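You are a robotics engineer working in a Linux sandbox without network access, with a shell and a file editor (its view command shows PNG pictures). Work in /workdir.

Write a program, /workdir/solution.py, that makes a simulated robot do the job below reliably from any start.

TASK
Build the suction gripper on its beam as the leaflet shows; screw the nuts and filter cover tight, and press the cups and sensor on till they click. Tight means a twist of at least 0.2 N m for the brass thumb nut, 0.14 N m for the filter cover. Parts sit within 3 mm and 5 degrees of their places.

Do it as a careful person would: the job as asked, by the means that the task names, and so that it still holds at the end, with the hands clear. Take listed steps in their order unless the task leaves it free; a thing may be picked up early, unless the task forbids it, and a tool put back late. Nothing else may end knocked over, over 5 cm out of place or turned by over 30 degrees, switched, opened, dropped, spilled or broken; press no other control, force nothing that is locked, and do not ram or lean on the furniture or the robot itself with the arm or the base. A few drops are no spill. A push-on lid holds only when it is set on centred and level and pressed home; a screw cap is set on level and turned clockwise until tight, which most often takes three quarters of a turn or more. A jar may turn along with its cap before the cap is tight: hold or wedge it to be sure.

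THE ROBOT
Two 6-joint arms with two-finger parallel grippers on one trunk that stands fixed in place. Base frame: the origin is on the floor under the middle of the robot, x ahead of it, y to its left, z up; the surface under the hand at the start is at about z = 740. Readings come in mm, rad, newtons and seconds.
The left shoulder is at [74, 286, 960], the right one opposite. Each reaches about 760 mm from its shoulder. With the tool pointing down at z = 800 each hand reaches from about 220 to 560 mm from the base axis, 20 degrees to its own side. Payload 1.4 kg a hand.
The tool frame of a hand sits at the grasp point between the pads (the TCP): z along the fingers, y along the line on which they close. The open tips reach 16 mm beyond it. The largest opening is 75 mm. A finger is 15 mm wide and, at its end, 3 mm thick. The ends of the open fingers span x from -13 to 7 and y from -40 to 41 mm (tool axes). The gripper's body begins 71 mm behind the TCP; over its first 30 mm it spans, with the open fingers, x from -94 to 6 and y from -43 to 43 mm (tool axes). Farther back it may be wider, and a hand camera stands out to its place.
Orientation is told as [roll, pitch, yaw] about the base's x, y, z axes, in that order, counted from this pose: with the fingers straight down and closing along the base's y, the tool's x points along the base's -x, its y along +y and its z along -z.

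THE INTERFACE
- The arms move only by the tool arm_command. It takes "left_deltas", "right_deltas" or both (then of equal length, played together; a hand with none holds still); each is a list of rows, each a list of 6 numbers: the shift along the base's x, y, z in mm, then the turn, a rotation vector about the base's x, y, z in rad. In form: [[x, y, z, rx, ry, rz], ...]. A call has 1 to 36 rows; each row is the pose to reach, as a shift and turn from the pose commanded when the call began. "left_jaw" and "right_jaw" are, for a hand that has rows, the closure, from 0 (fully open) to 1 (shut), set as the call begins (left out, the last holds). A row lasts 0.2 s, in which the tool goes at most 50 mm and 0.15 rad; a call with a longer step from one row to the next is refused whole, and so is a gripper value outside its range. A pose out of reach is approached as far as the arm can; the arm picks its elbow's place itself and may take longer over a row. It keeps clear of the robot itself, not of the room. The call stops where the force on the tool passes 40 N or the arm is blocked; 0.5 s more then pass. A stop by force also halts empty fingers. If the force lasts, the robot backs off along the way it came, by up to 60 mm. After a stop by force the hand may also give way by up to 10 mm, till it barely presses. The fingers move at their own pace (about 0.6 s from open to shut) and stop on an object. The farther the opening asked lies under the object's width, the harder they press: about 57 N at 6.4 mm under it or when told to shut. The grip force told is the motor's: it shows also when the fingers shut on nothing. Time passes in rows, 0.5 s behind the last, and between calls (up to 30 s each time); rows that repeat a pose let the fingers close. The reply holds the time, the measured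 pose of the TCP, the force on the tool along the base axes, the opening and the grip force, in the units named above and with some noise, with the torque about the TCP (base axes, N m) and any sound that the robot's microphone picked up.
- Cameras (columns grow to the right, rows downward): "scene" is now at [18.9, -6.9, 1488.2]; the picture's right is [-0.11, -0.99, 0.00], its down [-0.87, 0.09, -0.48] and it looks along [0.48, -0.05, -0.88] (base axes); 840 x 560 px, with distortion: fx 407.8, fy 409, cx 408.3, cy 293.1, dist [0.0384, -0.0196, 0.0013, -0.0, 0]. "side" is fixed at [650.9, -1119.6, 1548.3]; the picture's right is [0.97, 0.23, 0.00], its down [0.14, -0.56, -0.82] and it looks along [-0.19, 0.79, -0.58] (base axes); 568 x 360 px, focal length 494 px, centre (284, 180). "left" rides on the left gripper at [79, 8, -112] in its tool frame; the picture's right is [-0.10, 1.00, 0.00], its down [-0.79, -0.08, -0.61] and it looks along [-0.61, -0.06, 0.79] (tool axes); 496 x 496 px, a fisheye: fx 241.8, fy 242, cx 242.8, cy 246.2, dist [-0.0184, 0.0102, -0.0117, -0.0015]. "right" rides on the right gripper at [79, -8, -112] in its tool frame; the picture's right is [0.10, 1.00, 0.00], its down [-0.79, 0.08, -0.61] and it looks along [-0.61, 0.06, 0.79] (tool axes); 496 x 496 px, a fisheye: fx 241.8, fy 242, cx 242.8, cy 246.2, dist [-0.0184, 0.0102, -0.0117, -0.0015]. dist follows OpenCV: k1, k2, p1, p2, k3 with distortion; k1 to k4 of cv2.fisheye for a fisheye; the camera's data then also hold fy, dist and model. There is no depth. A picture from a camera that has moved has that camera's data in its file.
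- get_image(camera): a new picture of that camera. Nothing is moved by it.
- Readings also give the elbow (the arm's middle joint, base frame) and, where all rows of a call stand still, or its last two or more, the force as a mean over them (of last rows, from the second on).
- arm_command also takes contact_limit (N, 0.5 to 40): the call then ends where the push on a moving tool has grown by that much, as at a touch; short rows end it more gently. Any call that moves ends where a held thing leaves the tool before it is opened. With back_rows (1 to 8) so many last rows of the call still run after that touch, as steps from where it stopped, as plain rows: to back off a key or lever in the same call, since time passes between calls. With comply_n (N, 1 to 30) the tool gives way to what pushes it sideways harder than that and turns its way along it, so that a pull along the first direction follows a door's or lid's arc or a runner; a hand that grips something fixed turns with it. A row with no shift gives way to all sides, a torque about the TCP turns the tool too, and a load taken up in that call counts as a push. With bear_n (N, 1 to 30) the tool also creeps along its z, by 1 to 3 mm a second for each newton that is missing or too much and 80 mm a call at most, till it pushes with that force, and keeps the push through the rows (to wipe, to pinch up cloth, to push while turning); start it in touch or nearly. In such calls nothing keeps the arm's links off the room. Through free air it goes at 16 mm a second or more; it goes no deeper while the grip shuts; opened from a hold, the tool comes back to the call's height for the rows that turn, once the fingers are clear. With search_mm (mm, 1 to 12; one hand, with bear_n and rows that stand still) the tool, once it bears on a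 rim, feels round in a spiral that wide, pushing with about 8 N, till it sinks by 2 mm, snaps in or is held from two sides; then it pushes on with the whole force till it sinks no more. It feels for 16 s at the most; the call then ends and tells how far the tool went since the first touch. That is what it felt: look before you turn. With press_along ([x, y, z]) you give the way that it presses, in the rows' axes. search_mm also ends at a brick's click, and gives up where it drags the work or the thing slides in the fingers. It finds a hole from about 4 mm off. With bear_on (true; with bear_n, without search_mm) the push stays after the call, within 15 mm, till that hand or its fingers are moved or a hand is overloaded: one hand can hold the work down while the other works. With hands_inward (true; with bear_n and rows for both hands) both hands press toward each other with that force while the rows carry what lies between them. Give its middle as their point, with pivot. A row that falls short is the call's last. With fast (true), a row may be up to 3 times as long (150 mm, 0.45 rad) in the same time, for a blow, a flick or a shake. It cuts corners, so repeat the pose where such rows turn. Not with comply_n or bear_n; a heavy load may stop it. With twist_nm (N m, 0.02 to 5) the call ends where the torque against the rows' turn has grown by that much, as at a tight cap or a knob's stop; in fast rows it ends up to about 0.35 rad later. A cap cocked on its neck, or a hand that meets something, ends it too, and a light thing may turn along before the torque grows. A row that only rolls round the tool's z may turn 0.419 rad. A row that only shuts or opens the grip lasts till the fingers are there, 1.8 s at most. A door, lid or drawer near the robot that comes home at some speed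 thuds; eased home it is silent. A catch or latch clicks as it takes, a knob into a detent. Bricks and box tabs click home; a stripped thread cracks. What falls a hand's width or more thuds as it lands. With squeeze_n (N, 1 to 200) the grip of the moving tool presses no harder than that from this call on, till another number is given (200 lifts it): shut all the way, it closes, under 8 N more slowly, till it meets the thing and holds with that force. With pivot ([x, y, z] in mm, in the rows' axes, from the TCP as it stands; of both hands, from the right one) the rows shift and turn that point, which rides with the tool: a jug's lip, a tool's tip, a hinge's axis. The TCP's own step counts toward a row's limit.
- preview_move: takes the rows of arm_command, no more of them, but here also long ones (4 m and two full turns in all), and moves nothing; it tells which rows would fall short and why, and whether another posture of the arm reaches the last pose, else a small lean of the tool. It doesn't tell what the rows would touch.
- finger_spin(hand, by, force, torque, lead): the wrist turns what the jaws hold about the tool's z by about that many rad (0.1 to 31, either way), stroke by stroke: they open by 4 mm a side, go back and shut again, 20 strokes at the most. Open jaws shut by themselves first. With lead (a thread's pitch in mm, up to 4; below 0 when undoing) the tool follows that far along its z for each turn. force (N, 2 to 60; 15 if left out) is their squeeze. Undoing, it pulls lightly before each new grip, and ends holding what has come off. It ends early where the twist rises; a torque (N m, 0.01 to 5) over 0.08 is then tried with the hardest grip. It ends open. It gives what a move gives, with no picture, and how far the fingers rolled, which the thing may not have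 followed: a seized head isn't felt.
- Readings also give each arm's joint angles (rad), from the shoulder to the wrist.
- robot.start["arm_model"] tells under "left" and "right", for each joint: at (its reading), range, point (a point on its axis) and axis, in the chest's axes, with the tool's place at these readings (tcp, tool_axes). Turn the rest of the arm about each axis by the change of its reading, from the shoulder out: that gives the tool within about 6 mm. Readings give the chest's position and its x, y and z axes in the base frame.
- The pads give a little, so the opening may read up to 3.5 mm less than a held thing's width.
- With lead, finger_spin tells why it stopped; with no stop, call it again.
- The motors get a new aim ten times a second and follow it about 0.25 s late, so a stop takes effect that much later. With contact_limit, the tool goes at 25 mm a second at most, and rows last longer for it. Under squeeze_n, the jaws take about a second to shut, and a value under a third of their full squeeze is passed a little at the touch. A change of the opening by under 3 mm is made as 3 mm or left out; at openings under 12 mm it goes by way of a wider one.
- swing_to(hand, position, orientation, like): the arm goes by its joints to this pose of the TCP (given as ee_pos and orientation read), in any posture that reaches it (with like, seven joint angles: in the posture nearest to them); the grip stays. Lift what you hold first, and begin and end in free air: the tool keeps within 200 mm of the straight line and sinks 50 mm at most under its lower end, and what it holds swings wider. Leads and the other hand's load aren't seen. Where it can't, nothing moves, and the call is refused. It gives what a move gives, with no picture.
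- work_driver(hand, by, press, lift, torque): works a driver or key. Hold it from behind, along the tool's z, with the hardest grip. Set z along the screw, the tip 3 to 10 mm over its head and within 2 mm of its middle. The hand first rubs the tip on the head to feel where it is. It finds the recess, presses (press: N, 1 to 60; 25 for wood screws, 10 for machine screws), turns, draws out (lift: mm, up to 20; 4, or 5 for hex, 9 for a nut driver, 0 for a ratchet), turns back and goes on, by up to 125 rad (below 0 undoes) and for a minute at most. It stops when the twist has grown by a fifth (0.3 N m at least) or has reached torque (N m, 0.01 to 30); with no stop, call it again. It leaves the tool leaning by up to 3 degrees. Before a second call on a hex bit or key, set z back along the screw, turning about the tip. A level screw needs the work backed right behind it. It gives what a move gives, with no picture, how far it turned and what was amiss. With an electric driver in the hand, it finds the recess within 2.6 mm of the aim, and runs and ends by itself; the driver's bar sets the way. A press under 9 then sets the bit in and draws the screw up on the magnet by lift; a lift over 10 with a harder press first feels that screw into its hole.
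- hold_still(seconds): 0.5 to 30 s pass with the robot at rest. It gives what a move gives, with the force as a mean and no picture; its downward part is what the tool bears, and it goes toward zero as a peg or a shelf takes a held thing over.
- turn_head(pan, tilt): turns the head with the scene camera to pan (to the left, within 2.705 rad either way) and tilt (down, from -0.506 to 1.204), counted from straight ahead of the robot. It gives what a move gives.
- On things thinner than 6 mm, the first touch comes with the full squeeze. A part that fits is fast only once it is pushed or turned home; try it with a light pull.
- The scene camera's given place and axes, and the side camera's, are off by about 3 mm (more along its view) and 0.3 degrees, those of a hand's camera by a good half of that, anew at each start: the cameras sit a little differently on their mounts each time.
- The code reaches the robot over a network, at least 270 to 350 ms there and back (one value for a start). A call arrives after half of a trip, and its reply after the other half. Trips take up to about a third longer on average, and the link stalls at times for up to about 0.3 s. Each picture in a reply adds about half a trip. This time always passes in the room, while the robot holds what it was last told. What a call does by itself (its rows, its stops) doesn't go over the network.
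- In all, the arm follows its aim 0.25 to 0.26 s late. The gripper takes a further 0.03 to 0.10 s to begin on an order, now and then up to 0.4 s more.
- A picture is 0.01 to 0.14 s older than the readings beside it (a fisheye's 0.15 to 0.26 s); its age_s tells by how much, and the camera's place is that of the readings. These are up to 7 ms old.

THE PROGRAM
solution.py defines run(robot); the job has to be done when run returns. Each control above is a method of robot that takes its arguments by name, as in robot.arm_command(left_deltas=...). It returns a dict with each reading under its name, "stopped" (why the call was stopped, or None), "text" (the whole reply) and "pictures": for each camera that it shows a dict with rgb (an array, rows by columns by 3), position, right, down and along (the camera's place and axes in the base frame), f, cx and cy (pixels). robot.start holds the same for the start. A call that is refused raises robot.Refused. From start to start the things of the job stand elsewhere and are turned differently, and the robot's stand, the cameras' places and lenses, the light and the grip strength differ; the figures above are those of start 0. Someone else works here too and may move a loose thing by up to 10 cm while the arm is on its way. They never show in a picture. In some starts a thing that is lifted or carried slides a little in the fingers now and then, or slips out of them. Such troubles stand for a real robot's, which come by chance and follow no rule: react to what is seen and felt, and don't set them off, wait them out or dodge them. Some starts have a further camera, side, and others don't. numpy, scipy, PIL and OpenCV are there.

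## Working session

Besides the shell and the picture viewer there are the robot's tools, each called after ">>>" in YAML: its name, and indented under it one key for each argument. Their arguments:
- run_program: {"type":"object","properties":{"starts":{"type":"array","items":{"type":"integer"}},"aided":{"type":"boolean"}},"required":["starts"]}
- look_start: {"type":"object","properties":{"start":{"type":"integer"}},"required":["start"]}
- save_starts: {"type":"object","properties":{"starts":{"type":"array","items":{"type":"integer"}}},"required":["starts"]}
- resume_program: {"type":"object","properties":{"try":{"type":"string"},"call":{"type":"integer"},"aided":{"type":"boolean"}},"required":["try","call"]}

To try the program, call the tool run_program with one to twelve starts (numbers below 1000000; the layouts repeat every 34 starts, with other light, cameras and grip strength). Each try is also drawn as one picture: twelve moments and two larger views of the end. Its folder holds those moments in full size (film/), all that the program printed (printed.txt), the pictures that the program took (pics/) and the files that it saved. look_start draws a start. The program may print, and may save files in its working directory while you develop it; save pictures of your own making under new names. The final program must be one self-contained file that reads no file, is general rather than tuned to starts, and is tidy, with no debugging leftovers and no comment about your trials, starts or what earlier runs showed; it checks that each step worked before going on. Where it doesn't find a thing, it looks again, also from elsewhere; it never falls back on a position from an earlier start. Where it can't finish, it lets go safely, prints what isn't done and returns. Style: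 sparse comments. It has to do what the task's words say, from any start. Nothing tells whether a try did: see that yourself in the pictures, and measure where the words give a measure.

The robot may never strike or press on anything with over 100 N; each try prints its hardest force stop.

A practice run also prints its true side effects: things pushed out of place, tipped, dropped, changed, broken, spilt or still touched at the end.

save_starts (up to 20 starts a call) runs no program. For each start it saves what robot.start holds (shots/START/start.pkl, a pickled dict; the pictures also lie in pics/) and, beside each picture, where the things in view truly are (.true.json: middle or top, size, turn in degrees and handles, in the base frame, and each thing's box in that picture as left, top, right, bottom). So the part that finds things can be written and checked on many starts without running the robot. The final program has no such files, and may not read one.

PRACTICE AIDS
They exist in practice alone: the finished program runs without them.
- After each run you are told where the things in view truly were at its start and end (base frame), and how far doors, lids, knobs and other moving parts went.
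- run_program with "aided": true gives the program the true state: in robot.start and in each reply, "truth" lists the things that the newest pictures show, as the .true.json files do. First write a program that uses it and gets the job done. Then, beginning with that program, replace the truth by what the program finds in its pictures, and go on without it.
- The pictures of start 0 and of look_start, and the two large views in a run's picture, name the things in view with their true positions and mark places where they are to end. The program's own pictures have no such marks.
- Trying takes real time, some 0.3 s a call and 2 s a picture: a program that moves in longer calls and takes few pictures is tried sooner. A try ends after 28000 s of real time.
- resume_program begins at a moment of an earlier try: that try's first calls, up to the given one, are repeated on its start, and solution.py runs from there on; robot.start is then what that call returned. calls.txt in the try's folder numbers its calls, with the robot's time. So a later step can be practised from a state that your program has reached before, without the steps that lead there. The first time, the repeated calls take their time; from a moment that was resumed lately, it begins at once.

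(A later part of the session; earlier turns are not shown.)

```bash
cd /workdir; awk '$1>=119 && $1<=143' runs/034_start8/log.txt | grep -vE "look |absent" | cut -c1-170; echo; awk '($1>=204 && $1<=217) || ($1>=473 && $1<=494)|| ($1>=552 && $1<=568)' runs/034_start7/log.txt | grep -vE "look |absent" | cut -c1-170; grep -h "push" runs/034_start*/log.txt | awk '{printf "%s ", $0; if (NR%3==0) print ""}' | sed 's/[0-9]* *[0-9.]* push//g' | cut -c1-200
```

```text
 119  239.7   measure cross arm 0.71 165 [ 0.3   0.23  0.16 -0.15  0.9  -0.  ]
 119  239.7 checkpoint cpu 24
 119  239.7 =====  15.4 cross arm at [673. 143.] tilt 0 left h((0, -56.3, 35), None, 0) o27 pick(-30,45) -> [427.5 310. ] (-45,45)
 121  244.7   refit cross arm 0.62 204 [ 0.51 -2.66  0.14  0.   -0.   -0.22] [672.69 142.64 763.5 ]
 123  249.0   refit cross arm 0.52 200 [ 2.02  3.49 -0.25 -0.    0.    0.18] [673.2  139.98 763.64]
 130  260.7 at grasp [ 0.61  0.82 -0.59 -0.71  0.13 -0.22]
 131  262.7 closed 9.8 58.2 [([672.0, 140.0, 764.0], 1, -25.0, [740.0, 787.0])]
 135  271.6   held cross arm 0.07 250 [-0.17 -0.01 -0.23  0.21 -0.22 -0.17] 9.8
 135  271.6   slid? 0.09 228 [ 0.37  0.07 -1.13  5.25  4.91 -0.03]
 135  271.6 TROUBLE Trouble('the cross arm is not in the fingers')
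 137  275.8 checkpoint cpu 25
 143  292.7   blob ['cross arm'] [515.  237.5] 0.89 0.32 ('cross arm', array([519.8, 236.5, 753.4]), 72)
 143  292.7   blob ['cross arm'] [477.5 222.5] 0.89 0.49 ('cross arm', array([482.1, 222.2, 755. ]), 73)
 143  292.7 =====  34.2 cross arm at [520. 237.] tilt 72 left h((0, -56.3, 35), None, 0) o20 pick(-11,5) -> [432.5 317.5] (-30,-5)

 204  462.9   held cross arm 0.41 190 [ 0.22 -0.02  0.29  0.03  0.19  0.01] 21.4
 204  462.9   slid? 0.55 190 [-1.5  -0.1   1.57  0.28  0.56 -0.1 ]
 204  462.9 ONPIN cross arm right [ 1.73 -0.96 21.06] [0.59 0.47] [([543.0, -157.0, 823.0], 1, 90.0, [799.0, 846.0])]
 205  465.6 push [ 2.05 -0.58 21.3 ] [4.01 0.62 5.84]
 206  468.0 push [ 1.96 -0.6  21.  ] [-2.83 -1.7  15.38]
 207  470.5 push [ 2.6  -0.41 20.65] [-2.25 -1.44 18.14]
 211  476.0   measure cross arm 0.07 209 [-0.01  0.21  0.18 -0.58 -0.03  1.72]
 217  490.5 examine cross arm 0.02 [-0.33  0.1   4.51 -0.59  0.39 -0.47]
 217  490.5 TROUBLE Trouble('the cross arm does not sit on its seat')
 473 1007.9 =====   4.3 cup       at [616. -19.] tilt 0 left h((0, 0, 13), None, 0) o39 pick(-30,40) -> [392.5 102.5] (-30,40)
 476 1015.0   refit cup 0.57 168 [ 0.29  1.22 -0.15 -0.    0.    0.  ] [615.92 -18.62 751.5 ]
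 478 1017.8   refit cup 0.26 98 [-0.04  0.04 -0.1   0.    0.    0.  ] [616.21 -17.4  751.35]
 480 1022.0 at grasp [-0.58 -0.48  0.64  0.02 -0.04 -0.05]
 481 1023.7    ! stopped=stopped in row 3 (left hand): the held thing left the tool; the commanded pose is now the measured one stopped in row 3 (left hand)=the held thin
 481 1023.7 closed 18.9 3.1 [([623.0, -18.0, 751.0], 0, -74.0, [740.0, 763.0])]
 485 1031.8   held cup 0.33 118 [-0.   -0.2   0.35 -0.17  0.07 -0.  ] 18.9
 485 1031.8   slid? 0.33 118 [-0.18 -0.06  0.47 -0.44 -0.35 -0.  ]
 490 1040.6 put 742.33 [-2.2  1.7  4.1]
 494 1046.1   refit cup 0.65 166 [ 2.26 -2.43  0.27 -0.   -0.   -0.  ] [392.01 102.94 751.5 ]
 494 1046.1 checkpoint cpu 79
 552 1166.2 =====   1.8 cross arm at [431. 246.] tilt 0 left h((0, 0, 22), 0, 0) o38 pick(-88,25) -> SEAT [537.  22.] (0,25)
 554 1171.6   refit cross arm 0.57 233 [-0.66 -0.43  0.15 -0.    0.    0.18] [430.95 246.   763.5 ]
 556 1174.6   refit cross arm 0.44 235 [-0.39 -0.09  0.18 -0.    0.   -0.03] [430.29 245.57 763.65]
 563 1185.8 at grasp [-0.06  0.61  0.05 -0.04 -0.03 -0.09]
 564 1187.8 closed 21.4 55.5 [([436.0, 247.0, 764.0], 0, 2.0, [740.0, 787.0])]
 565 1189.6    ! stopped=stopped in row 6 (left hand): the held thing left the tool; the commanded pose is now the measured one stopped in row 6 (left hand)=the held thin
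 565 1189.6 TROUBLE Trouble('the left arm was stopped: stopped in row 6 (left hand): the held thing left the tool; the commanded pose is now the measured one')
 568 1193.3   held cross arm 0.03 142 [ 0.09  0.07 -0.13 -0.1   0.   -0.01] 0.0
 568 1193.3   slid? 0.04 114 [-0.02 -0.85  0.78  6.75  0.19  0.19]
 568 1193.3 TROUBLE Trouble('the cross arm is not in the fingers')
   [-2.27  1.72 -0.24] [1.29 0.39 4.78]    [-1.82  1.52 -1.  ] [ 4.04 -1.48  1.85]    [-1.34  1.32 -0.63] [-1.21  1.    3.36] 
  [ 0.79  0.26 10.7 ] [1.12 0.47 6.53]   [0.99 0.35 9.91] [-1.1  -0.41 14.81]   [ 0.27  0.26 -2.54] [ 2.05  0.53 13.01] 
  [-2.24  0.86  4.39] [1.52 0.12 2.08]   [-0.86  0.24 -0.86] [-6.1   3.43  5.37]   [-0.75  0.31 -0.85] [ 0.73 -0.35  4.  ] 
  [-2.04  0.69 -1.16] [ 2.25 -0.63  2.42]   [-1.21  0.12 -0.57] [-2.91  3.03  4.37]   [-1.87  0.74 -1.93] [-2.41  2.88  5.27] 
   [-0.48  0.46  0.32] [ 0.81 -0.36  4.71]    [-0.22 -0.03 -0.15] [1.51 1.7  6.13]    [-0.43  0.31 -0.17] [-0.92 -1.18  5.04] 
  [ 0.09 -0.84 10.62] [ 0.05  0.43 11.54]   [-0.4  -0.88 -2.13] [ 0.61 -0.9   8.73]   [ 0.06 -0.28 -1.56] [ 1.47  0.19 -1.45] 
  [-0.03  1.67 10.2 ] [ 0.    0.22 10.55]   [-0.73  1.78 -2.38] [1.   1.44 7.92]   [-0.49  1.81 -2.03] [ 2.22 -0.58  1.31] 
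  [-0.9   1.28  9.86] [ 3.72 -2.17  3.73]   [-0.82  0.94 -1.86] [ 0.81 -0.23  7.67]   [-0.86  0.97 -2.56] [-3.08  2.69  2.  ] 
  [ 2.05 -0.58 21.3 ] [4.01 0.62 5.84]   [ 1.96 -0.6  21.  ] [-2.83 -1.7  15.38]   [ 2.6  -0.41 20.65] [-2.25 -1.44 18.14] 
  [-0.97 -0.42 11.56] [5.02 0.7  3.49]   [-0.3  -0.82  0.08] [ 0.24 -0.06  7.69]   [ 0.14 -0.69 -0.  ] [-3.39 -2.18  6.68] 
  [-1.07 -0.37  4.67] [ 5.38 -1.18 -0.59]   [-0.92 -0.14 -3.1 ] [-0.16 -0.67  6.52]   [-1.12 -0.25 -2.82] [ 1.24 -0.8   0.27] 
  [ 0.05  0.64 10.1 ] [ 5.55 -2.62  2.88]   [-0.14  0.75 -2.7 ] [-0.66  0.52  7.46]   [-0.53  1.   -2.69] [ 2.47 -0.72  0.64] 
   [-0.04 -0.14 10.31] [ 6.5  -1.72  2.71]    [-0.4  -0.45 -1.71] [ 1.22 -0.37  8.72]    [-1.2   0.36 -3.14] [ 6.34 -2.23  3.59] 
   [-0.47 -0.39 10.47] [ 5.74 -2.42  2.67]    [-0.47 -0.1  -1.81] [ 0.63 -0.72  7.8 ]    [ 0.89 -0.73 -0.38] [-1.94  1.22  3.66] 
  [-1.98  0.49 -0.87] [ 1.93 -0.73  3.23]   [-0.44  0.81 -1.69] [-7.    4.21  5.29]   [-1.44  1.54 -2.72] [ 4.5  -3.56  4.66] 
```

```bash
cd /workdir; wc -l src/*; cat src/00_geom.py src/10_vision.py
```

```text
   184 src/00_geom.py
   380 src/10_vision.py
    95 src/20_models.py
   362 src/30_arm.py
   268 src/40_world.py
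   342 src/50_plan.py
   603 src/60_job.py
  2234 total
"""Assembles the suction gripper: cross arms, thumb nuts, cups, filter, cover and sensor.

Lengths are in mm, angles in rad, poses are 4x4 matrices in the base frame.
"""
import os

os.environ.setdefault("OMP_NUM_THREADS", "1")
os.environ.setdefault("OPENBLAS_NUM_THREADS", "1")

import functools
import itertools
from collections import namedtuple

import cv2
import numpy as np
from scipy.ndimage import maximum_filter1d
from scipy.optimize import linear_sum_assignment
from scipy.spatial.transform import Rotation

TABLE, TABLE_SEEN = 740.0, 741.0    # where things rest, and where the surface is seen
UP = np.array([0.0, 0.0, 1.0])
norm = np.linalg.norm
rad = np.radians


class Trouble(Exception):
    """A step did not work and may be tried again."""


# ---------------------------------------------------------------- geometry

def unit(v):
    v = np.asarray(v, float)
    return v / (norm(v, axis=-1, keepdims=True) + 1e-12)


def wrap(angle, period=2 * np.pi):
    return (angle + period / 2) % period - period / 2


def rx(a):
    c, s = np.cos(a), np.sin(a)
    return np.array([[1, 0, 0], [0, c, -s], [0, s, c]])


def ry(a):
    c, s = np.cos(a), np.sin(a)
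    return np.array([[c, 0, s], [0, 1, 0], [-s, 0, c]])


def rz(a):
    c, s = np.cos(a), np.sin(a)
    return np.array([[c, -s, 0], [s, c, 0], [0, 0, 1]])


def expm(w):
    return cv2.Rodrigues(np.asarray(w, float))[0]


def logm(R):
    return Rotation.from_matrix(R).as_rotvec()


def pose(R=None, p=(0, 0, 0)):
    T = np.eye(4)
    T[:3, 3] = p
    if R is not None:
        T[:3, :3] = R
    return T


def inv(T):
    return pose(T[:3, :3].T, -T[:3, :3].T @ T[:3, 3])


def apply(T, X):
    return np.asarray(X, float) @ T[:3, :3].T + T[:3, 3]


def shifted(T, d):
    T = T.copy()
    T[..., :3, 3] += d
    return T


def raised(T, dz):
    return shifted(T, UP * dz)


def twist(x, centre):
    """Shift by x[:3] and turn by x[3:] about the centre."""
    R = expm(x[3:6])
    return pose(R, centre + x[:3] - R @ centre)


def turned(T, angle, centre):
    return twist(np.r_[0, 0, 0, 0, 0, angle], centre) @ T


def gap(A, B):
    """The shift and turn that take pose A to pose B."""
    return np.r_[B[:3, 3] - A[:3, 3], logm(B[:3, :3] @ A[:3, :3].T)]


def yaw_of(T):
    return np.arctan2(-T[0, 1], T[1, 1])


def tilt_of(T):
    return np.arccos(np.clip(T[2, 2], -1, 1))


# ---------------------------------------------------------------- kinematics

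SIDE = {"left": -1.0, "right": 1.0}
DOWN = np.diag([-1.0, 1.0, -1.0])
UPPER, FORE, BEND = 264.0, np.hypot(245, 60), np.arctan2(60, 245)
WRIST = np.array([-44, 0, -166.3])  # tool axes
Q_MIN = np.array([-2.583, -1.536, BEND + 0.06, -1.536, 0.035, -2.059])
Q_MAX = np.array([3.019, 2.059, 3.054, 1.536, 3.107, 2.059])


def shoulder(hand):
    return np.array([60, -300 * SIDE[hand], 960.0])


def bearing(v):
    return np.arctan2(v[1], v[0])


def tool_pose(p, heading, lean):
    """Fingers closing level, leaning forward from straight down toward the heading."""
    return pose(rz(heading) @ ry(-lean) @ DOWN, p)


def chain(hand, q):
    """Joint axes, a point on each, and the tool's pose."""
    s = SIDE[hand]
    R1 = rz(s * q[0])
    R2 = R1 @ ry(q[1])
    R3 = R2 @ ry(q[2] - np.pi / 2)
    R4 = R3 @ ry(q[3] - np.pi / 2)
    R5 = R4 @ rx(-s * (q[4] - np.pi / 2))
    R6 = R5 @ rz(-s * q[5])
    points = np.cumsum([shoulder(hand), 20 * R1[:, 0], UPPER * R2[:, 2], R3 @ [245, 0, 60], -74 * R4[:, 2], 0 * UP], 0)
    axes = np.array([s * UP, R1[:, 1], R1[:, 1], R1[:, 1], -s * R4[:, 0], -s * R5[:, 2]])
    return axes, points, pose(R6 @ DOWN, points[5] - R6 @ DOWN @ WRIST)


def forward(hand, q):
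    return chain(hand, q)[2]


def inverse(hand, T):
    """Joint angles for tool poses; the elbow is straight where a pose is too far."""
    s, R = SIDE[hand], T[..., :3, :3] @ DOWN
    x, y, z = np.moveaxis(T[..., :3, 3] + T[..., :3, :3] @ WRIST - shoulder(hand), -1, 0)
    swing = np.arctan2(y, x)
    cos, sin = np.cos(swing)[..., None], np.sin(swing)[..., None]
    ahead, aside = cos * R[..., 0, :] + sin * R[..., 1, :], cos * R[..., 1, :] - sin * R[..., 0, :]
    pitch = np.arctan2(ahead[..., 2], R[..., 2, 2])
    u, v = np.hypot(x, y) - 20 + 74 * np.sin(pitch), z + 74 * np.cos(pitch)
    d = np.hypot(u, v)
    q2 = np.arctan2(u, v) - np.arccos(np.clip((UPPER**2 + d * d - FORE**2) / (2 * UPPER * d), -1, 1))
    q3 = np.pi + BEND - np.arccos(np.clip((UPPER**2 + FORE**2 - d * d) / (2 * UPPER * FORE), -1, 1))
    q5 = np.pi / 2 + s * np.arcsin(np.clip(aside[..., 2], -1, 1))
    return np.stack([s * swing, q2, q3, pitch - q2 - q3 + np.pi, q5, -s * np.arctan2(aside[..., 0], aside[..., 1])], -1)


def jacobian(hand, q, point=None):
    axes, points, T = chain(hand, q)
    return np.vstack([np.cross(axes, (T[:3, 3] if point is None else point) - points).T, axes.T])


def gravity(hand, q):
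    """Rough torque of the arm's weight on each joint, N m."""
    axes, p, T = chain(hand, q)
    links = [(1, 1.4, (p[1] + p[2]) / 2), (2, 1.0, (p[2] + p[3]) / 2), (3, 0.45, (p[3] + p[4]) / 2),
             (5, 0.9, apply(T, [-35, 0, -100]))]
    torque = np.zeros(6)
    for last, mass, centre in links:
        lever = centre - p[:last + 1]
        torque[:last + 1] += 9.81e-3 * mass * (axes[:last + 1, 1] * lever[:, 0] - axes[:last + 1, 0] * lever[:, 1])
    return torque


# ---------------------------------------------------------------- solids

COLOUR = dict(table=(180, 172, 140), alu=(160, 165, 170), jig=(75, 85, 92), steel=(150, 152, 152),
              black=(35, 35, 37), brass=(150, 120, 50), blue=(45, 90, 155), red=(160, 50, 42),
              yellow=(190, 155, 45), cover=(72, 76, 82), white=(185, 190, 186), plate=(135, 143, 148),
              lens=(70, 32, 28), bore=(85, 68, 25), paper=(200, 196, 178))


def corners(x, y, z):
    return np.array(list(itertools.product(x, y, z)), float)


class Box:
    def __init__(self, paint, x, y, z):
        self.paint = paint
        self.lo, self.hi = np.sort(np.array([x, y, z], float), 1).T
        self.centre = (self.lo + self.hi) / 2
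        self.radius, self.hull = norm(self.hi - self.centre), corners(x, y, z)
        points, tangents = [], []
        for a in range(3):
            b, c = (a + 1) % 3, (a + 2) % 3
            n = max(round((self.hi[a] - self.lo[a]) / 2.5), 1)
            for u, v in itertools.product((self.lo[b], self.hi[b]), (self.lo[c], self.hi[c])):
                X = np.zeros((n, 3))
                X[:, a], X[:, b], X[:, c] = self.lo[a] + (np.arange(n) + 0.5) / n * (self.hi[a] - self.lo[a]), u, v
                points.append(X)
                tangents.append(np.tile(np.eye(3)[a], (n, 1)))
        self.outline = np.vstack(points), np.vstack(tangents)

    def edges(self, eye):
        return self.outline

    def hit(self, eye, D):
        D = np.where(abs(D) < 1e-9, 1e-9, D)
        a, b = (self.lo - eye) / D, (self.hi - eye) / D
        near = np.minimum(a, b)
        t, face = near.max(1), near.argmax(1)
        ok = (t < np.maximum(a, b).min(1)) & (t > 0)
        return np.where(ok, t, np.inf), -np.sign(D) * (face[:, None] == np.arange(3))

    def distance(self, X):
        d = np.maximum(self.lo - X, X - self.hi)
        return norm(np.maximum(d, 0), axis=1) + np.minimum(d.max(1), 0)


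class Cone:
    """A truncated cone or cylinder along z."""

    def __init__(self, paint, xy, z0, z1, r0, r1=None):
        self.paint = paint
        self.base, self.h = np.array([*xy, z0], float), z1 - z0
        self.r0, self.r1 = r0, r0 if r1 is None else r1
        self.slope = (self.r1 - r0) / self.h
        self.centre = self.base + UP * self.h / 2
        self.radius = np.hypot(self.h / 2, max(r0, self.r1))
        a = np.linspace(0, 2 * np.pi, 16, endpoint=False)
        self.hull = np.vstack([np.c_[r * np.cos(a), r * np.sin(a), 0 * a + z] for z, r in ((0, r0), (self.h, self.r1))]) + self.base

    def edges(self, eye):
        points, tangents = [], []
        for z, r in ((0, self.r0), (self.h, self.r1)):
            a = np.linspace(0, 2 * np.pi, int(max(4 * r, 8)), endpoint=False)
            points.append(np.c_[r * np.cos(a), r * np.sin(a), 0 * a + z])
            tangents.append(np.c_[-np.sin(a), np.cos(a), 0 * a])
        o = eye - self.base
        spread = np.arccos(np.clip((self.r0 + self.slope * o[2]) / (np.hypot(o[0], o[1]) + 1e-9), -1, 1))
        n = int(max(self.h / 1.3, 1))
        z = (np.arange(n) + 0.5) * self.h / n
        r = self.r0 + self.slope * z
        for a in np.arctan2(o[1], o[0]) + np.array([-spread, spread]):
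            points.append(np.c_[r * np.cos(a), r * np.sin(a), z])
            tangents.append(np.tile(unit([self.slope * np.cos(a), self.slope * np.sin(a), 1]), (n, 1)))
        return np.vstack(points) + self.base, np.vstack(tangents)

    def hit(self, eye, D):
        o = eye - self.base
        r = self.r0 + self.slope * o[2]
        a = D[:, 0]**2 + D[:, 1]**2 - (self.slope * D[:, 2])**2
        a = np.where(abs(a) < 1e-9, 1e-9, a)
        b = D[:, 0] * o[0] + D[:, 1] * o[1] - r * self.slope * D[:, 2]
        disc = b * b - a * (o[0]**2 + o[1]**2 - r * r)
        t = (-b - np.sqrt(np.maximum(disc, 0))) / a
        P = o + t[:, None] * D
        t = np.where((disc > 0) & (t > 0) & (P[:, 2] >= 0) & (P[:, 2] <= self.h), t, np.inf)
        N = unit(np.c_[P[:, :2], -self.slope * np.hypot(P[:, 0], P[:, 1])])
        if not 0 <= o[2] <= self.h:
            z, r, sign = (self.h, self.r1, 1) if o[2] > self.h else (0, self.r0, -1)
            s = (z - o[2]) / np.where(abs(D[:, 2]) < 1e-9, 1e-9, D[:, 2])
            cap = (s > 0) & (np.hypot(o[0] + s * D[:, 0], o[1] + s * D[:, 1]) < r)
            t = np.where(cap, s, t)
            N[cap] = sign * UP
        return t, N

    def distance(self, X):
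        X = X - self.base
        side = np.hypot(X[:, 0], X[:, 1]) - self.r0 - self.slope * np.clip(X[:, 2], 0, self.h)
        end = np.maximum(-X[:, 2], X[:, 2] - self.h)
        return np.hypot(np.maximum(side, 0), np.maximum(end, 0)) + np.minimum(np.maximum(side, end), 0)


class Shape:
    def __init__(self, solids):
        self.solids, self.hull = solids, np.vstack([s.hull for s in solids])
        self.centre = (self.hull.min(0) + self.hull.max(0)) / 2
        self.radius = norm(self.hull - self.centre, axis=1).max() + 0.5

    def edges(self, eye):
        points, tangents = zip(*(s.edges(eye) for s in self.solids))
        return np.vstack(points), np.vstack(tangents)

    def distance(self, X):
        return np.min([s.distance(X) for s in self.solids], 0)


class Body:
    """A shape at a pose, squashed along its y by a factor."""

    squash = 1.0

    def __init__(self, shape, T, squash=1.0):
        self.shape, self.T, self.squash = shape, T, squash

    @property
    def p(self):
        return self.T[:3, 3]

    @property
    def centre(self):
        return apply(self.T, self.shape.centre)

    @property
    def frame(self):
        return self.T * [1, self.squash, 1, 1]

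    def moved(self, D):
        return Body(self.shape, D @ self.T, self.squash)


def rays_near(solid, eye, D):
    v = solid.centre - eye
    spare = v @ v - solid.radius**2
    return np.flatnonzero(D @ v > np.sqrt(spare) - 1e-6) if spare > 0 else np.arange(len(D))


def cast(bodies, eye, D):
    """Depth and expected colour along rays, and the index of the body met (-1: table, -2: bare steel)."""
    depth = np.where(D[:, 2] < -1e-3, (TABLE_SEEN - eye[2]) / np.minimum(D[:, 2], -1e-3), 1e5)
    colour = np.tile(np.array(COLOUR["table"], float), (len(D), 1))
    who = np.full(len(D), -1)
    for i, body in enumerate(bodies):
        R = body.T[:3, :3]
        scale = [1, body.squash, 1]
        o, local = (eye - body.p) @ R / scale, D @ R / scale
        stretch = norm(local, axis=1)
        local = local / stretch[:, None]
        near = rays_near(body.shape, o, local)
        local = local[near]
        for solid in body.shape.solids if len(near) else ():
            k = rays_near(solid, o, local)
            if len(k):
                t, N = solid.hit(o, local[k])
                t = t / stretch[near[k]]
                front = t < depth[near[k]]
                k = near[k[front]]
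                depth[k], who[k] = t[front], -2 if solid.paint == "steel" else i
                colour[k] = np.outer(0.68 + 0.32 * (N[front] @ R[2]), COLOUR[solid.paint])
    return depth, colour, who


# ---------------------------------------------------------------- pictures

class Lens:
    def __init__(self, picture):
        self.f = np.array([picture["f"], picture.get("fy", picture["f"])])
        self.c = np.array([picture["cx"], picture["cy"]])
        self.dist = np.r_[picture.get("dist", []), np.zeros(5)][:5]
        self.fisheye = picture.get("model") == "fisheye"
        self.size = np.array(picture["rgb"].shape[1::-1])

    def project(self, X):
        x, y, z, d = X[..., 0], X[..., 1], X[..., 2], self.dist
        if self.fisheye:
            r = np.hypot(x, y) + 1e-9
            t = np.minimum(np.arctan2(r, z), 1.3)
            t2 = t * t
            k = t * (1 + t2 * (d[0] + t2 * (d[1] + t2 * (d[2] + t2 * d[3])))) / r
            u, v = x * k, y * k
        else:
            u, v = x / np.maximum(z, 1e-3), y / np.maximum(z, 1e-3)
            r2 = np.minimum(u * u + v * v, 2.0)
            k = 1 + r2 * (d[0] + r2 * (d[1] + r2 * d[4]))
            u, v = (u * k + 2 * d[2] * u * v + d[3] * (r2 + 2 * u * u),
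                    v * k + d[2] * (r2 + 2 * v * v) + 2 * d[3] * u * v)
        return np.stack([u, v], -1) * self.f + self.c

    def rays(self, uv):
        uv = np.asarray(uv, float)
        a = (uv - self.c) / self.f
        for _ in range(5):
            t = norm(a, axis=-1, keepdims=True) + 1e-9
            D = np.concatenate([a * np.sin(t) / t, np.cos(t)] if self.fisheye else [a, 0 * t + 1], -1)
            a = a + (uv - self.project(D)) / self.f
        return unit(D)

    def across(self, M, points, tangents):
        """Image points of edge samples under the pose M, and their image normals."""
        uv = self.project(apply(M, points))
        return uv, unit(self.project(apply(M, points + 0.1 * tangents)) - uv) @ [[0, 1], [-1, 0]]


def balanced(rgb):
    """The picture scaled so that the table top has its usual colour."""
    image = rgb.astype(np.float32)
    r, g, b = cv2.split(cv2.blur(image, (5, 5)))
    top = (r > 1.08 * b) & (r < 1.9 * b) & (g > 0.8 * r) & (g < 1.08 * r) & (g > 45)
    if top.sum() > 500:
        top &= g >= np.percentile(g[top], 40)
        image *= (np.array(COLOUR["table"]) / np.median(image[top], 0)).astype(np.float32)
    return image


def sample(image, uv):
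    uv = uv.astype(np.float32)
    return cv2.remap(image, uv[..., 0], uv[..., 1], cv2.INTER_LINEAR, borderMode=cv2.BORDER_REPLICATE)


def subdued(c):
    return c - 0.55 * c.mean(-1, keepdims=True)


def gauge(a, b):
    """Colour weights under which the step from a to b reads 1; blind to shade beside a strong colour."""
    sat_a, sat_b = (np.ptp(c, axis=1) / c.max(1) for c in (a, b))
    pale, step = unit(np.where((sat_a > sat_b)[:, None], b, a)), b - a
    hue = step - pale * (step * pale).sum(1, keepdims=True)
    strong = (np.maximum(sat_a, sat_b) > 0.5) & (norm(hue, axis=1) > 8)
    d = unit(np.where(strong[:, None], hue + 0.08 * step, subdued(subdued(step))))
    return d / np.maximum((d * step).sum(1, keepdims=True), 1)


def match(image, uv, normals, gauges, reach):
    """Offset of the likeliest edge along each normal, and its quality."""
    s = np.arange(-reach - 1, reach + 1.05, 0.5)
    line = uv[:, None] + s[None, :, None] * normals[:, None]
    along = (normals @ [[0, -1], [1, 0]])[:, None]
    v = np.einsum("nsc,nc->ns", sum(sample(image, line + k * along) for k in (-1, 0, 1)) / 3, gauges)
    s, slope = s[2:-2], 0.8 * (v[:, 4:] - v[:, :-4] + 2 * (v[:, 3:-1] - v[:, 1:-3]))
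    quality = np.minimum(slope, 1.0) - 0.25 * np.clip(slope - 2, 0, 2)
    peak = np.zeros(slope.shape, bool)
    peak[:, 1:-1] = (slope[:, 1:-1] >= slope[:, :-2]) & (slope[:, 1:-1] > slope[:, 2:]) & (quality[:, 1:-1] > 0.15)
    merit = peak * np.sqrt(np.maximum(quality, 0)) * np.exp(-0.5 * (s / (0.7 * reach))**2)
    i, j = np.arange(len(uv)), np.clip(merit.argmax(1), 1, len(s) - 2)
    left, mid, right = slope[i, j - 1], slope[i, j], slope[i, j + 1]
    offset = s[j] + 0.5 * np.clip(0.5 * (left - right) / np.minimum(left - 2 * mid + right, -1e-6), -0.5, 0.5)
    return offset, np.where(merit[i, j] > 0, np.clip(quality[i, j] * 1.5, 0, 1), 0)


class Fit:
    """Result of an edge fit: the twist x about a centre, as a pose D, and the picture's information on it."""

    def __init__(self, x, centre, info=None, score=0.0, count=0.0):
        self.x, self.D, self.score, self.count = x, twist(x, centre), score, count
        self.info = np.zeros((6, 6)) if info is None else info


class View:
    def __init__(self, picture, camera=None):
        self.lens, self.image = Lens(picture), balanced(picture["rgb"])
        U, _, V = np.linalg.svd(np.c_[picture["right"], picture["down"], picture["along"]])
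        self.told = pose(U @ V, picture["position"])
        self.C = self.told if camera is None else camera
        free = np.zeros(self.image.shape[:2], np.uint8)
        free[4:-4, 4:-4] = 1
        if self.lens.fisheye:
            free &= cv2.circle(0 * free, tuple(int(n) for n in self.lens.size // 2), int(self.lens.size[0] / 2), 1, -1)
        self.free = free

    @property
    def eye(self):
        return self.C[:3, 3]

    def project(self, X):
        return self.lens.project(apply(inv(self.C), X))

    def rays(self, uv):
        return self.lens.rays(uv) @ self.C[:3, :3].T

    def on_level(self, uv, z):
        D = self.rays(uv)
        return self.eye + D * (z - self.eye[2]) / np.minimum(D[..., 2:], -1e-3)

    def shows(self, X):
        ij = np.clip(np.round(self.project(X)).astype(int), 0, self.lens.size - 1)
        return (self.free[ij[..., 1], ij[..., 0]] > 0) & ((X - self.eye) @ self.C[:3, 2] > 0)

    def balance(self, centre):
        """Scales the colours again, by the table top round a point."""
        P = centre + corners(range(-240, 91, 10), range(-420, 421, 10), [0])
        P = P[self.shows(P) & (norm(P - self.eye, axis=1) < 450)]
        if len(P) > 150:
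            c = sample(cv2.blur(self.image, (3, 3)), self.project(P)[None])[0] + 1
            warmth = np.log(c[:, 0] / c[:, 2])
            keep = (warmth > 0.12) & (warmth < 0.7) & (c[:, 1] > 0.8 * c[:, 0]) & (c[:, 1] > 70)
            if keep.sum() > 80:
                c = c[keep]
                gain = np.array(COLOUR["table"]) / np.median(c / c[:, 1:2], 0) / np.percentile(c[:, 1], 70)
                self.image *= gain.astype(np.float32)

    def hide(self, corners, margin=2):
        """Leaves out what lies behind the convex hull of these points."""
        t = np.linspace(0, 1, 5)[:, None, None, None]
        uv = self.project((corners[:, None] * t + corners[None] * (1 - t)).reshape(-1, 3))
        hull = cv2.convexHull(np.round(np.clip(uv, -5000, 5000)).astype(np.int32))
        cv2.fillConvexPoly(self.free, hull, 0)
        cv2.polylines(self.free, [hull], True, 0, 2 * margin)

    def outline(self, body, scene):
        """Visible edge samples of a body: points, tangents, colour gauges and weights."""
        P, G = body.shape.edges(apply(inv(body.T), self.eye) / [1, body.squash, 1])
        P, G = apply(body.frame, P), G @ body.frame[:3, :3].T
        seen = self.shows(P)
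        P, G = P[seen], G[seen]
        P[:, 2] = np.maximum(P[:, 2], TABLE_SEEN)
        uv, far = self.project(P), norm(P - self.eye, axis=1)
        along = (self.project(P + 0.1 * G) - uv) * 10
        n, span = unit(along) @ [[0, 1], [-1, 0]], norm(along, axis=1)
        D = np.vstack([unit(P - self.eye)] + [self.rays(uv + k * n) for k in (-0.3, 0.3, -2.2, 2.2)])
        depth, colour, who = cast(scene, self.eye, D)
        depth, colour, shiny = depth.reshape(5, -1), colour.reshape(5, -1, 3), who.reshape(5, -1) == -2
        g = gauge(colour[1], colour[2])
        clutter = np.maximum(abs(((colour[3] - colour[1]) * g).sum(1)), abs(((colour[4] - colour[2]) * g).sum(1)))
        ok = ((depth[0] > far - 0.3) & (norm(subdued(colour[2] - colour[1]), axis=1) > 14) & (clutter < 0.7)
              & ~shiny[1] & ~shiny[2] & (span * far / self.lens.f[0] > 0.25))
        return P[ok], G[ok], g[ok], np.minimum(span[ok] * 1.2, 1.0)

    def fit(self, bodies, others, spread, reaches=(4, 3, 2, 2), centre=None, start=None):
        """Moves the bodies as one till their edges lie on the picture's; spread is the prior on that twist."""
        centre = bodies[0].p if centre is None else centre
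        spread = np.asarray(spread, float)
        prior = np.diag(spread**-2.0) if spread.ndim == 1 else np.linalg.inv(spread)
        x = np.zeros(6) if start is None else np.array(start, float)
        W, drawn = inv(self.C), None
        for reach in reaches:
            D = twist(x, centre)
            if drawn is None or abs(self.lens.project(apply(W @ D, P)) - drawn).max() > 2.5:
                now = [b.moved(D) for b in bodies]
                P, G, gauges, weight = map(np.concatenate, zip(*(self.outline(b, now + others) for b in now)))
                if len(P) < 8:
                    return Fit(x, centre)
                drawn = self.project(P)
                P, G = apply(inv(D), P), G @ D[:3, :3]
            uv, n = self.lens.across(W @ D, P, G)
            offset, quality = match(self.image, uv, n, gauges, reach)
            steps = np.diag([1e-2] * 3 + [1e-4] * 3)
            J = np.stack([((self.lens.project(apply(W @ twist(x + e, centre), P)) - uv) * n).sum(1) / e.sum()
                          for e in steps], 1)
            scale, dx = max(0.3 * reach, 0.5), np.zeros(6)
            for _ in range(4):
                w = quality * weight / (1 + ((offset - J @ dx) / scale)**2)**2 / (1.6 * max(1, scale))**2
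                info = (J.T * w) @ J
                dx = np.linalg.solve(info + prior, (J.T * w) @ offset - prior @ x)
            x = x + dx
        agree = quality * np.exp(-0.5 * ((offset - J @ dx) / 0.7)**2)
        return Fit(x, centre, info, float(weight @ agree / weight.sum()), float(weight.sum()))


def locate(views, body, others, spread, reaches):
    """Fits a body in one view after another. Returns the mean score."""
    doubt, noise = np.diag(np.square(spread)), np.diag(np.minimum(spread, [1.5, 1.5, 1.0, 0.015, 0.015, 0.015])**2)
    scores = []
    for view in views:
        S = doubt + noise
        fit = view.fit([body], others, S, reaches, body.centre)
        W = np.linalg.inv(S)
        body.T = twist(doubt @ W @ fit.x, body.centre) @ body.T
        doubt = doubt - doubt @ (W - W @ np.linalg.solve(fit.info + W, W)) @ doubt
        scores.append((fit.score * fit.count, fit.count))
    return sum(s for s, _ in scores) / (sum(n for _, n in scores) + 5)
```

```bash
cd /workdir; cat src/20_models.py
```

```text
# ---------------------------------------------------------------- the things

BEAM_TOP = 44.0
STUDS = (-138.0, -46.0, 46.0, 138.0)
STUD_TOP = 68.5
FILTER_Y, FILTER_SEAT, FILTER_PIN, COVER_SEAT = -198.2, 54.8, 69.2, 48.5
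SENSOR_Y, SENSOR_PIN = 198.0, 53.5
BAR_FOOT, BAR_TOP = 9.4, 21.4
NIPPLE_Y, NIPPLE_FOOT, NIPPLE_TOP = 56.3, 39.0, 47.0
PLATE_TOP, LEAFLET_SLOPE = 8.0, rad(60)


def lathe(paint, profile, xy=(0, 0)):
    return [Cone(paint, xy, z0, z1, r0, r1) for (z0, r0), (z1, r1) in zip(profile, profile[1:]) if z1 > z0]


def spot(paint, z, r, xy=(0, 0)):
    return Cone(paint, xy, z - 0.05, z + 0.05, r)


def beam_shape():
    solids = [Box("alu", (-15, 15), (-220, 220), (14.4, BEAM_TOP)), Box("jig", (-26, 26), (-236.2, 236.2), (0, 5.5))]
    for s in (-1, 1):
        solids.append(Box("jig", (-19.9, 19.9), (s * 220.5, s * 232.2), (5.5, 24)))
        solids += [Box("jig", (u * 15.5, u * 25.1), (s * 80.2, s * 104.5), (5.5, 28)) for u in (-1, 1)]
        solids.append(Cone("steel", (0, SENSOR_Y + 10 * s), BEAM_TOP, SENSOR_PIN, 2.5))
    solids += [Cone("steel", (0, y), BEAM_TOP, STUD_TOP, 3) for y in STUDS] + [Box("steel", (15, 28), (-16, 16), (23, 35))]
    solids += lathe("black", [(BEAM_TOP, 14.3), (COVER_SEAT, 14.3), (COVER_SEAT, 11.1), (FILTER_SEAT, 11.1)], (0, FILTER_Y))
    return Shape(solids + [Cone("brass", (0, FILTER_Y), FILTER_SEAT, FILTER_PIN, 3.25)])


def cross_arm_shape():
    solids = [Box("blue", (-11, 11), (-70, 70), (BAR_FOOT, BAR_TOP)), spot("black", BAR_TOP, 2.95)]
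    for s in (-1, 1):
        xy = (0, s * NIPPLE_Y)
        solids += [Box("blue", (-10.9, 10.9), (s * 16, s * 21), (0, BAR_FOOT)), Cone("brass", xy, BAR_TOP, 24.8, 6.35),
                   Cone("steel", xy, 24.8, NIPPLE_FOOT, 5.3), Cone("brass", xy, NIPPLE_FOOT, NIPPLE_TOP, 2.85)]
    return Shape(solids)


def plate_shape(width, length, xs, ys):
    slab = Box("plate", (-width / 2, width / 2), (-length / 2, length / 2), (0, PLATE_TOP))
    return Shape([slab] + [Cone("steel", xy, PLATE_TOP, 17, 2.2) for xy in itertools.product(xs, ys)])


BEAM = beam_shape()
PLATES = [plate_shape(86, 180, (-23, 23), (-69, -23, 23, 69)), plate_shape(95, 95, (-28, 28), (-28, 28)),
          plate_shape(56, 110, [0], (-31, 31))]
LEAFLET = Shape([Box("paper", (0, 300), (-211, 211), (-2, 0))])
SHAPES = {
    "cross arm": cross_arm_shape(),
    "nut": Shape(lathe("brass", [(0, 6.5), (5.9, 6.5), (5.9, 12.75), (14.1, 12.75)]) + [spot("black", 14.1, 2.95)]),
    "cup": Shape(lathe("red", [(0, 7.2), (8.2, 7.2), (12.65, 10.8), (16.4, 7.45), (23, 11.4)])),
    "filter": Shape(lathe("white", [(0, 8.0), (22, 8.0)]) + [spot("jig", z, 4.4) for z in (0, 22)]),
    "cover": Shape(lathe("cover", [(0, 15.75), (12.75, 15.75), (12.75, 14.8), (33.4, 14.8), (35.45, 12.85)])),
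    "sensor": Shape([Box("yellow", (-9, 9), (-16.9, 16.9), (0, 29.8))]
                    + [spot("lens", 30.0, 4.6, (0, y)) for y in (-7.3, 7.3)]
                    + [spot("bore", 0.0, 2.6, (0, y)) for y in (-10, 10)]),
}
NEEDED = {"cross arm": 4, "nut": 4, "cup": 8, "filter": 1, "cover": 1, "sensor": 1}
ROUND = ("nut", "cup", "filter", "cover")


class Part(Body):
    def __init__(self, kind, T):
        super().__init__(SHAPES[kind], T)
        self.kind, self.doubt = kind, 1.2

    @property
    def upright(self):
        return tilt_of(self.T) < 0.2


class Seat(Part):
    """The place of a part on the beam or on a cross arm; once filled, that part."""

    def __init__(self, kind, parent, p, R=None):
        self.parent, self.local = parent, pose(R, p)
        self.filled = self.fast = False
        super().__init__(kind, self.home)

    @property
    def home(self):
        return self.parent.T @ self.local


def seats_on(beam):
    foot = BEAM_TOP - BAR_FOOT
    bars = [Seat("cross arm", beam, (0, y, foot), rz(np.pi / 2)) for y in STUDS]
    return (bars + [Seat("nut", beam, (0, y, foot + BAR_TOP)) for y in STUDS]
            + [Seat("cup", bar, (0, y, NIPPLE_FOOT)) for y in (-NIPPLE_Y, NIPPLE_Y) for bar in bars]
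            + [Seat("filter", beam, (0, FILTER_Y, FILTER_SEAT)), Seat("cover", beam, (0, FILTER_Y, COVER_SEAT)),
               Seat("sensor", beam, (0, SENSOR_Y, BEAM_TOP))])
```

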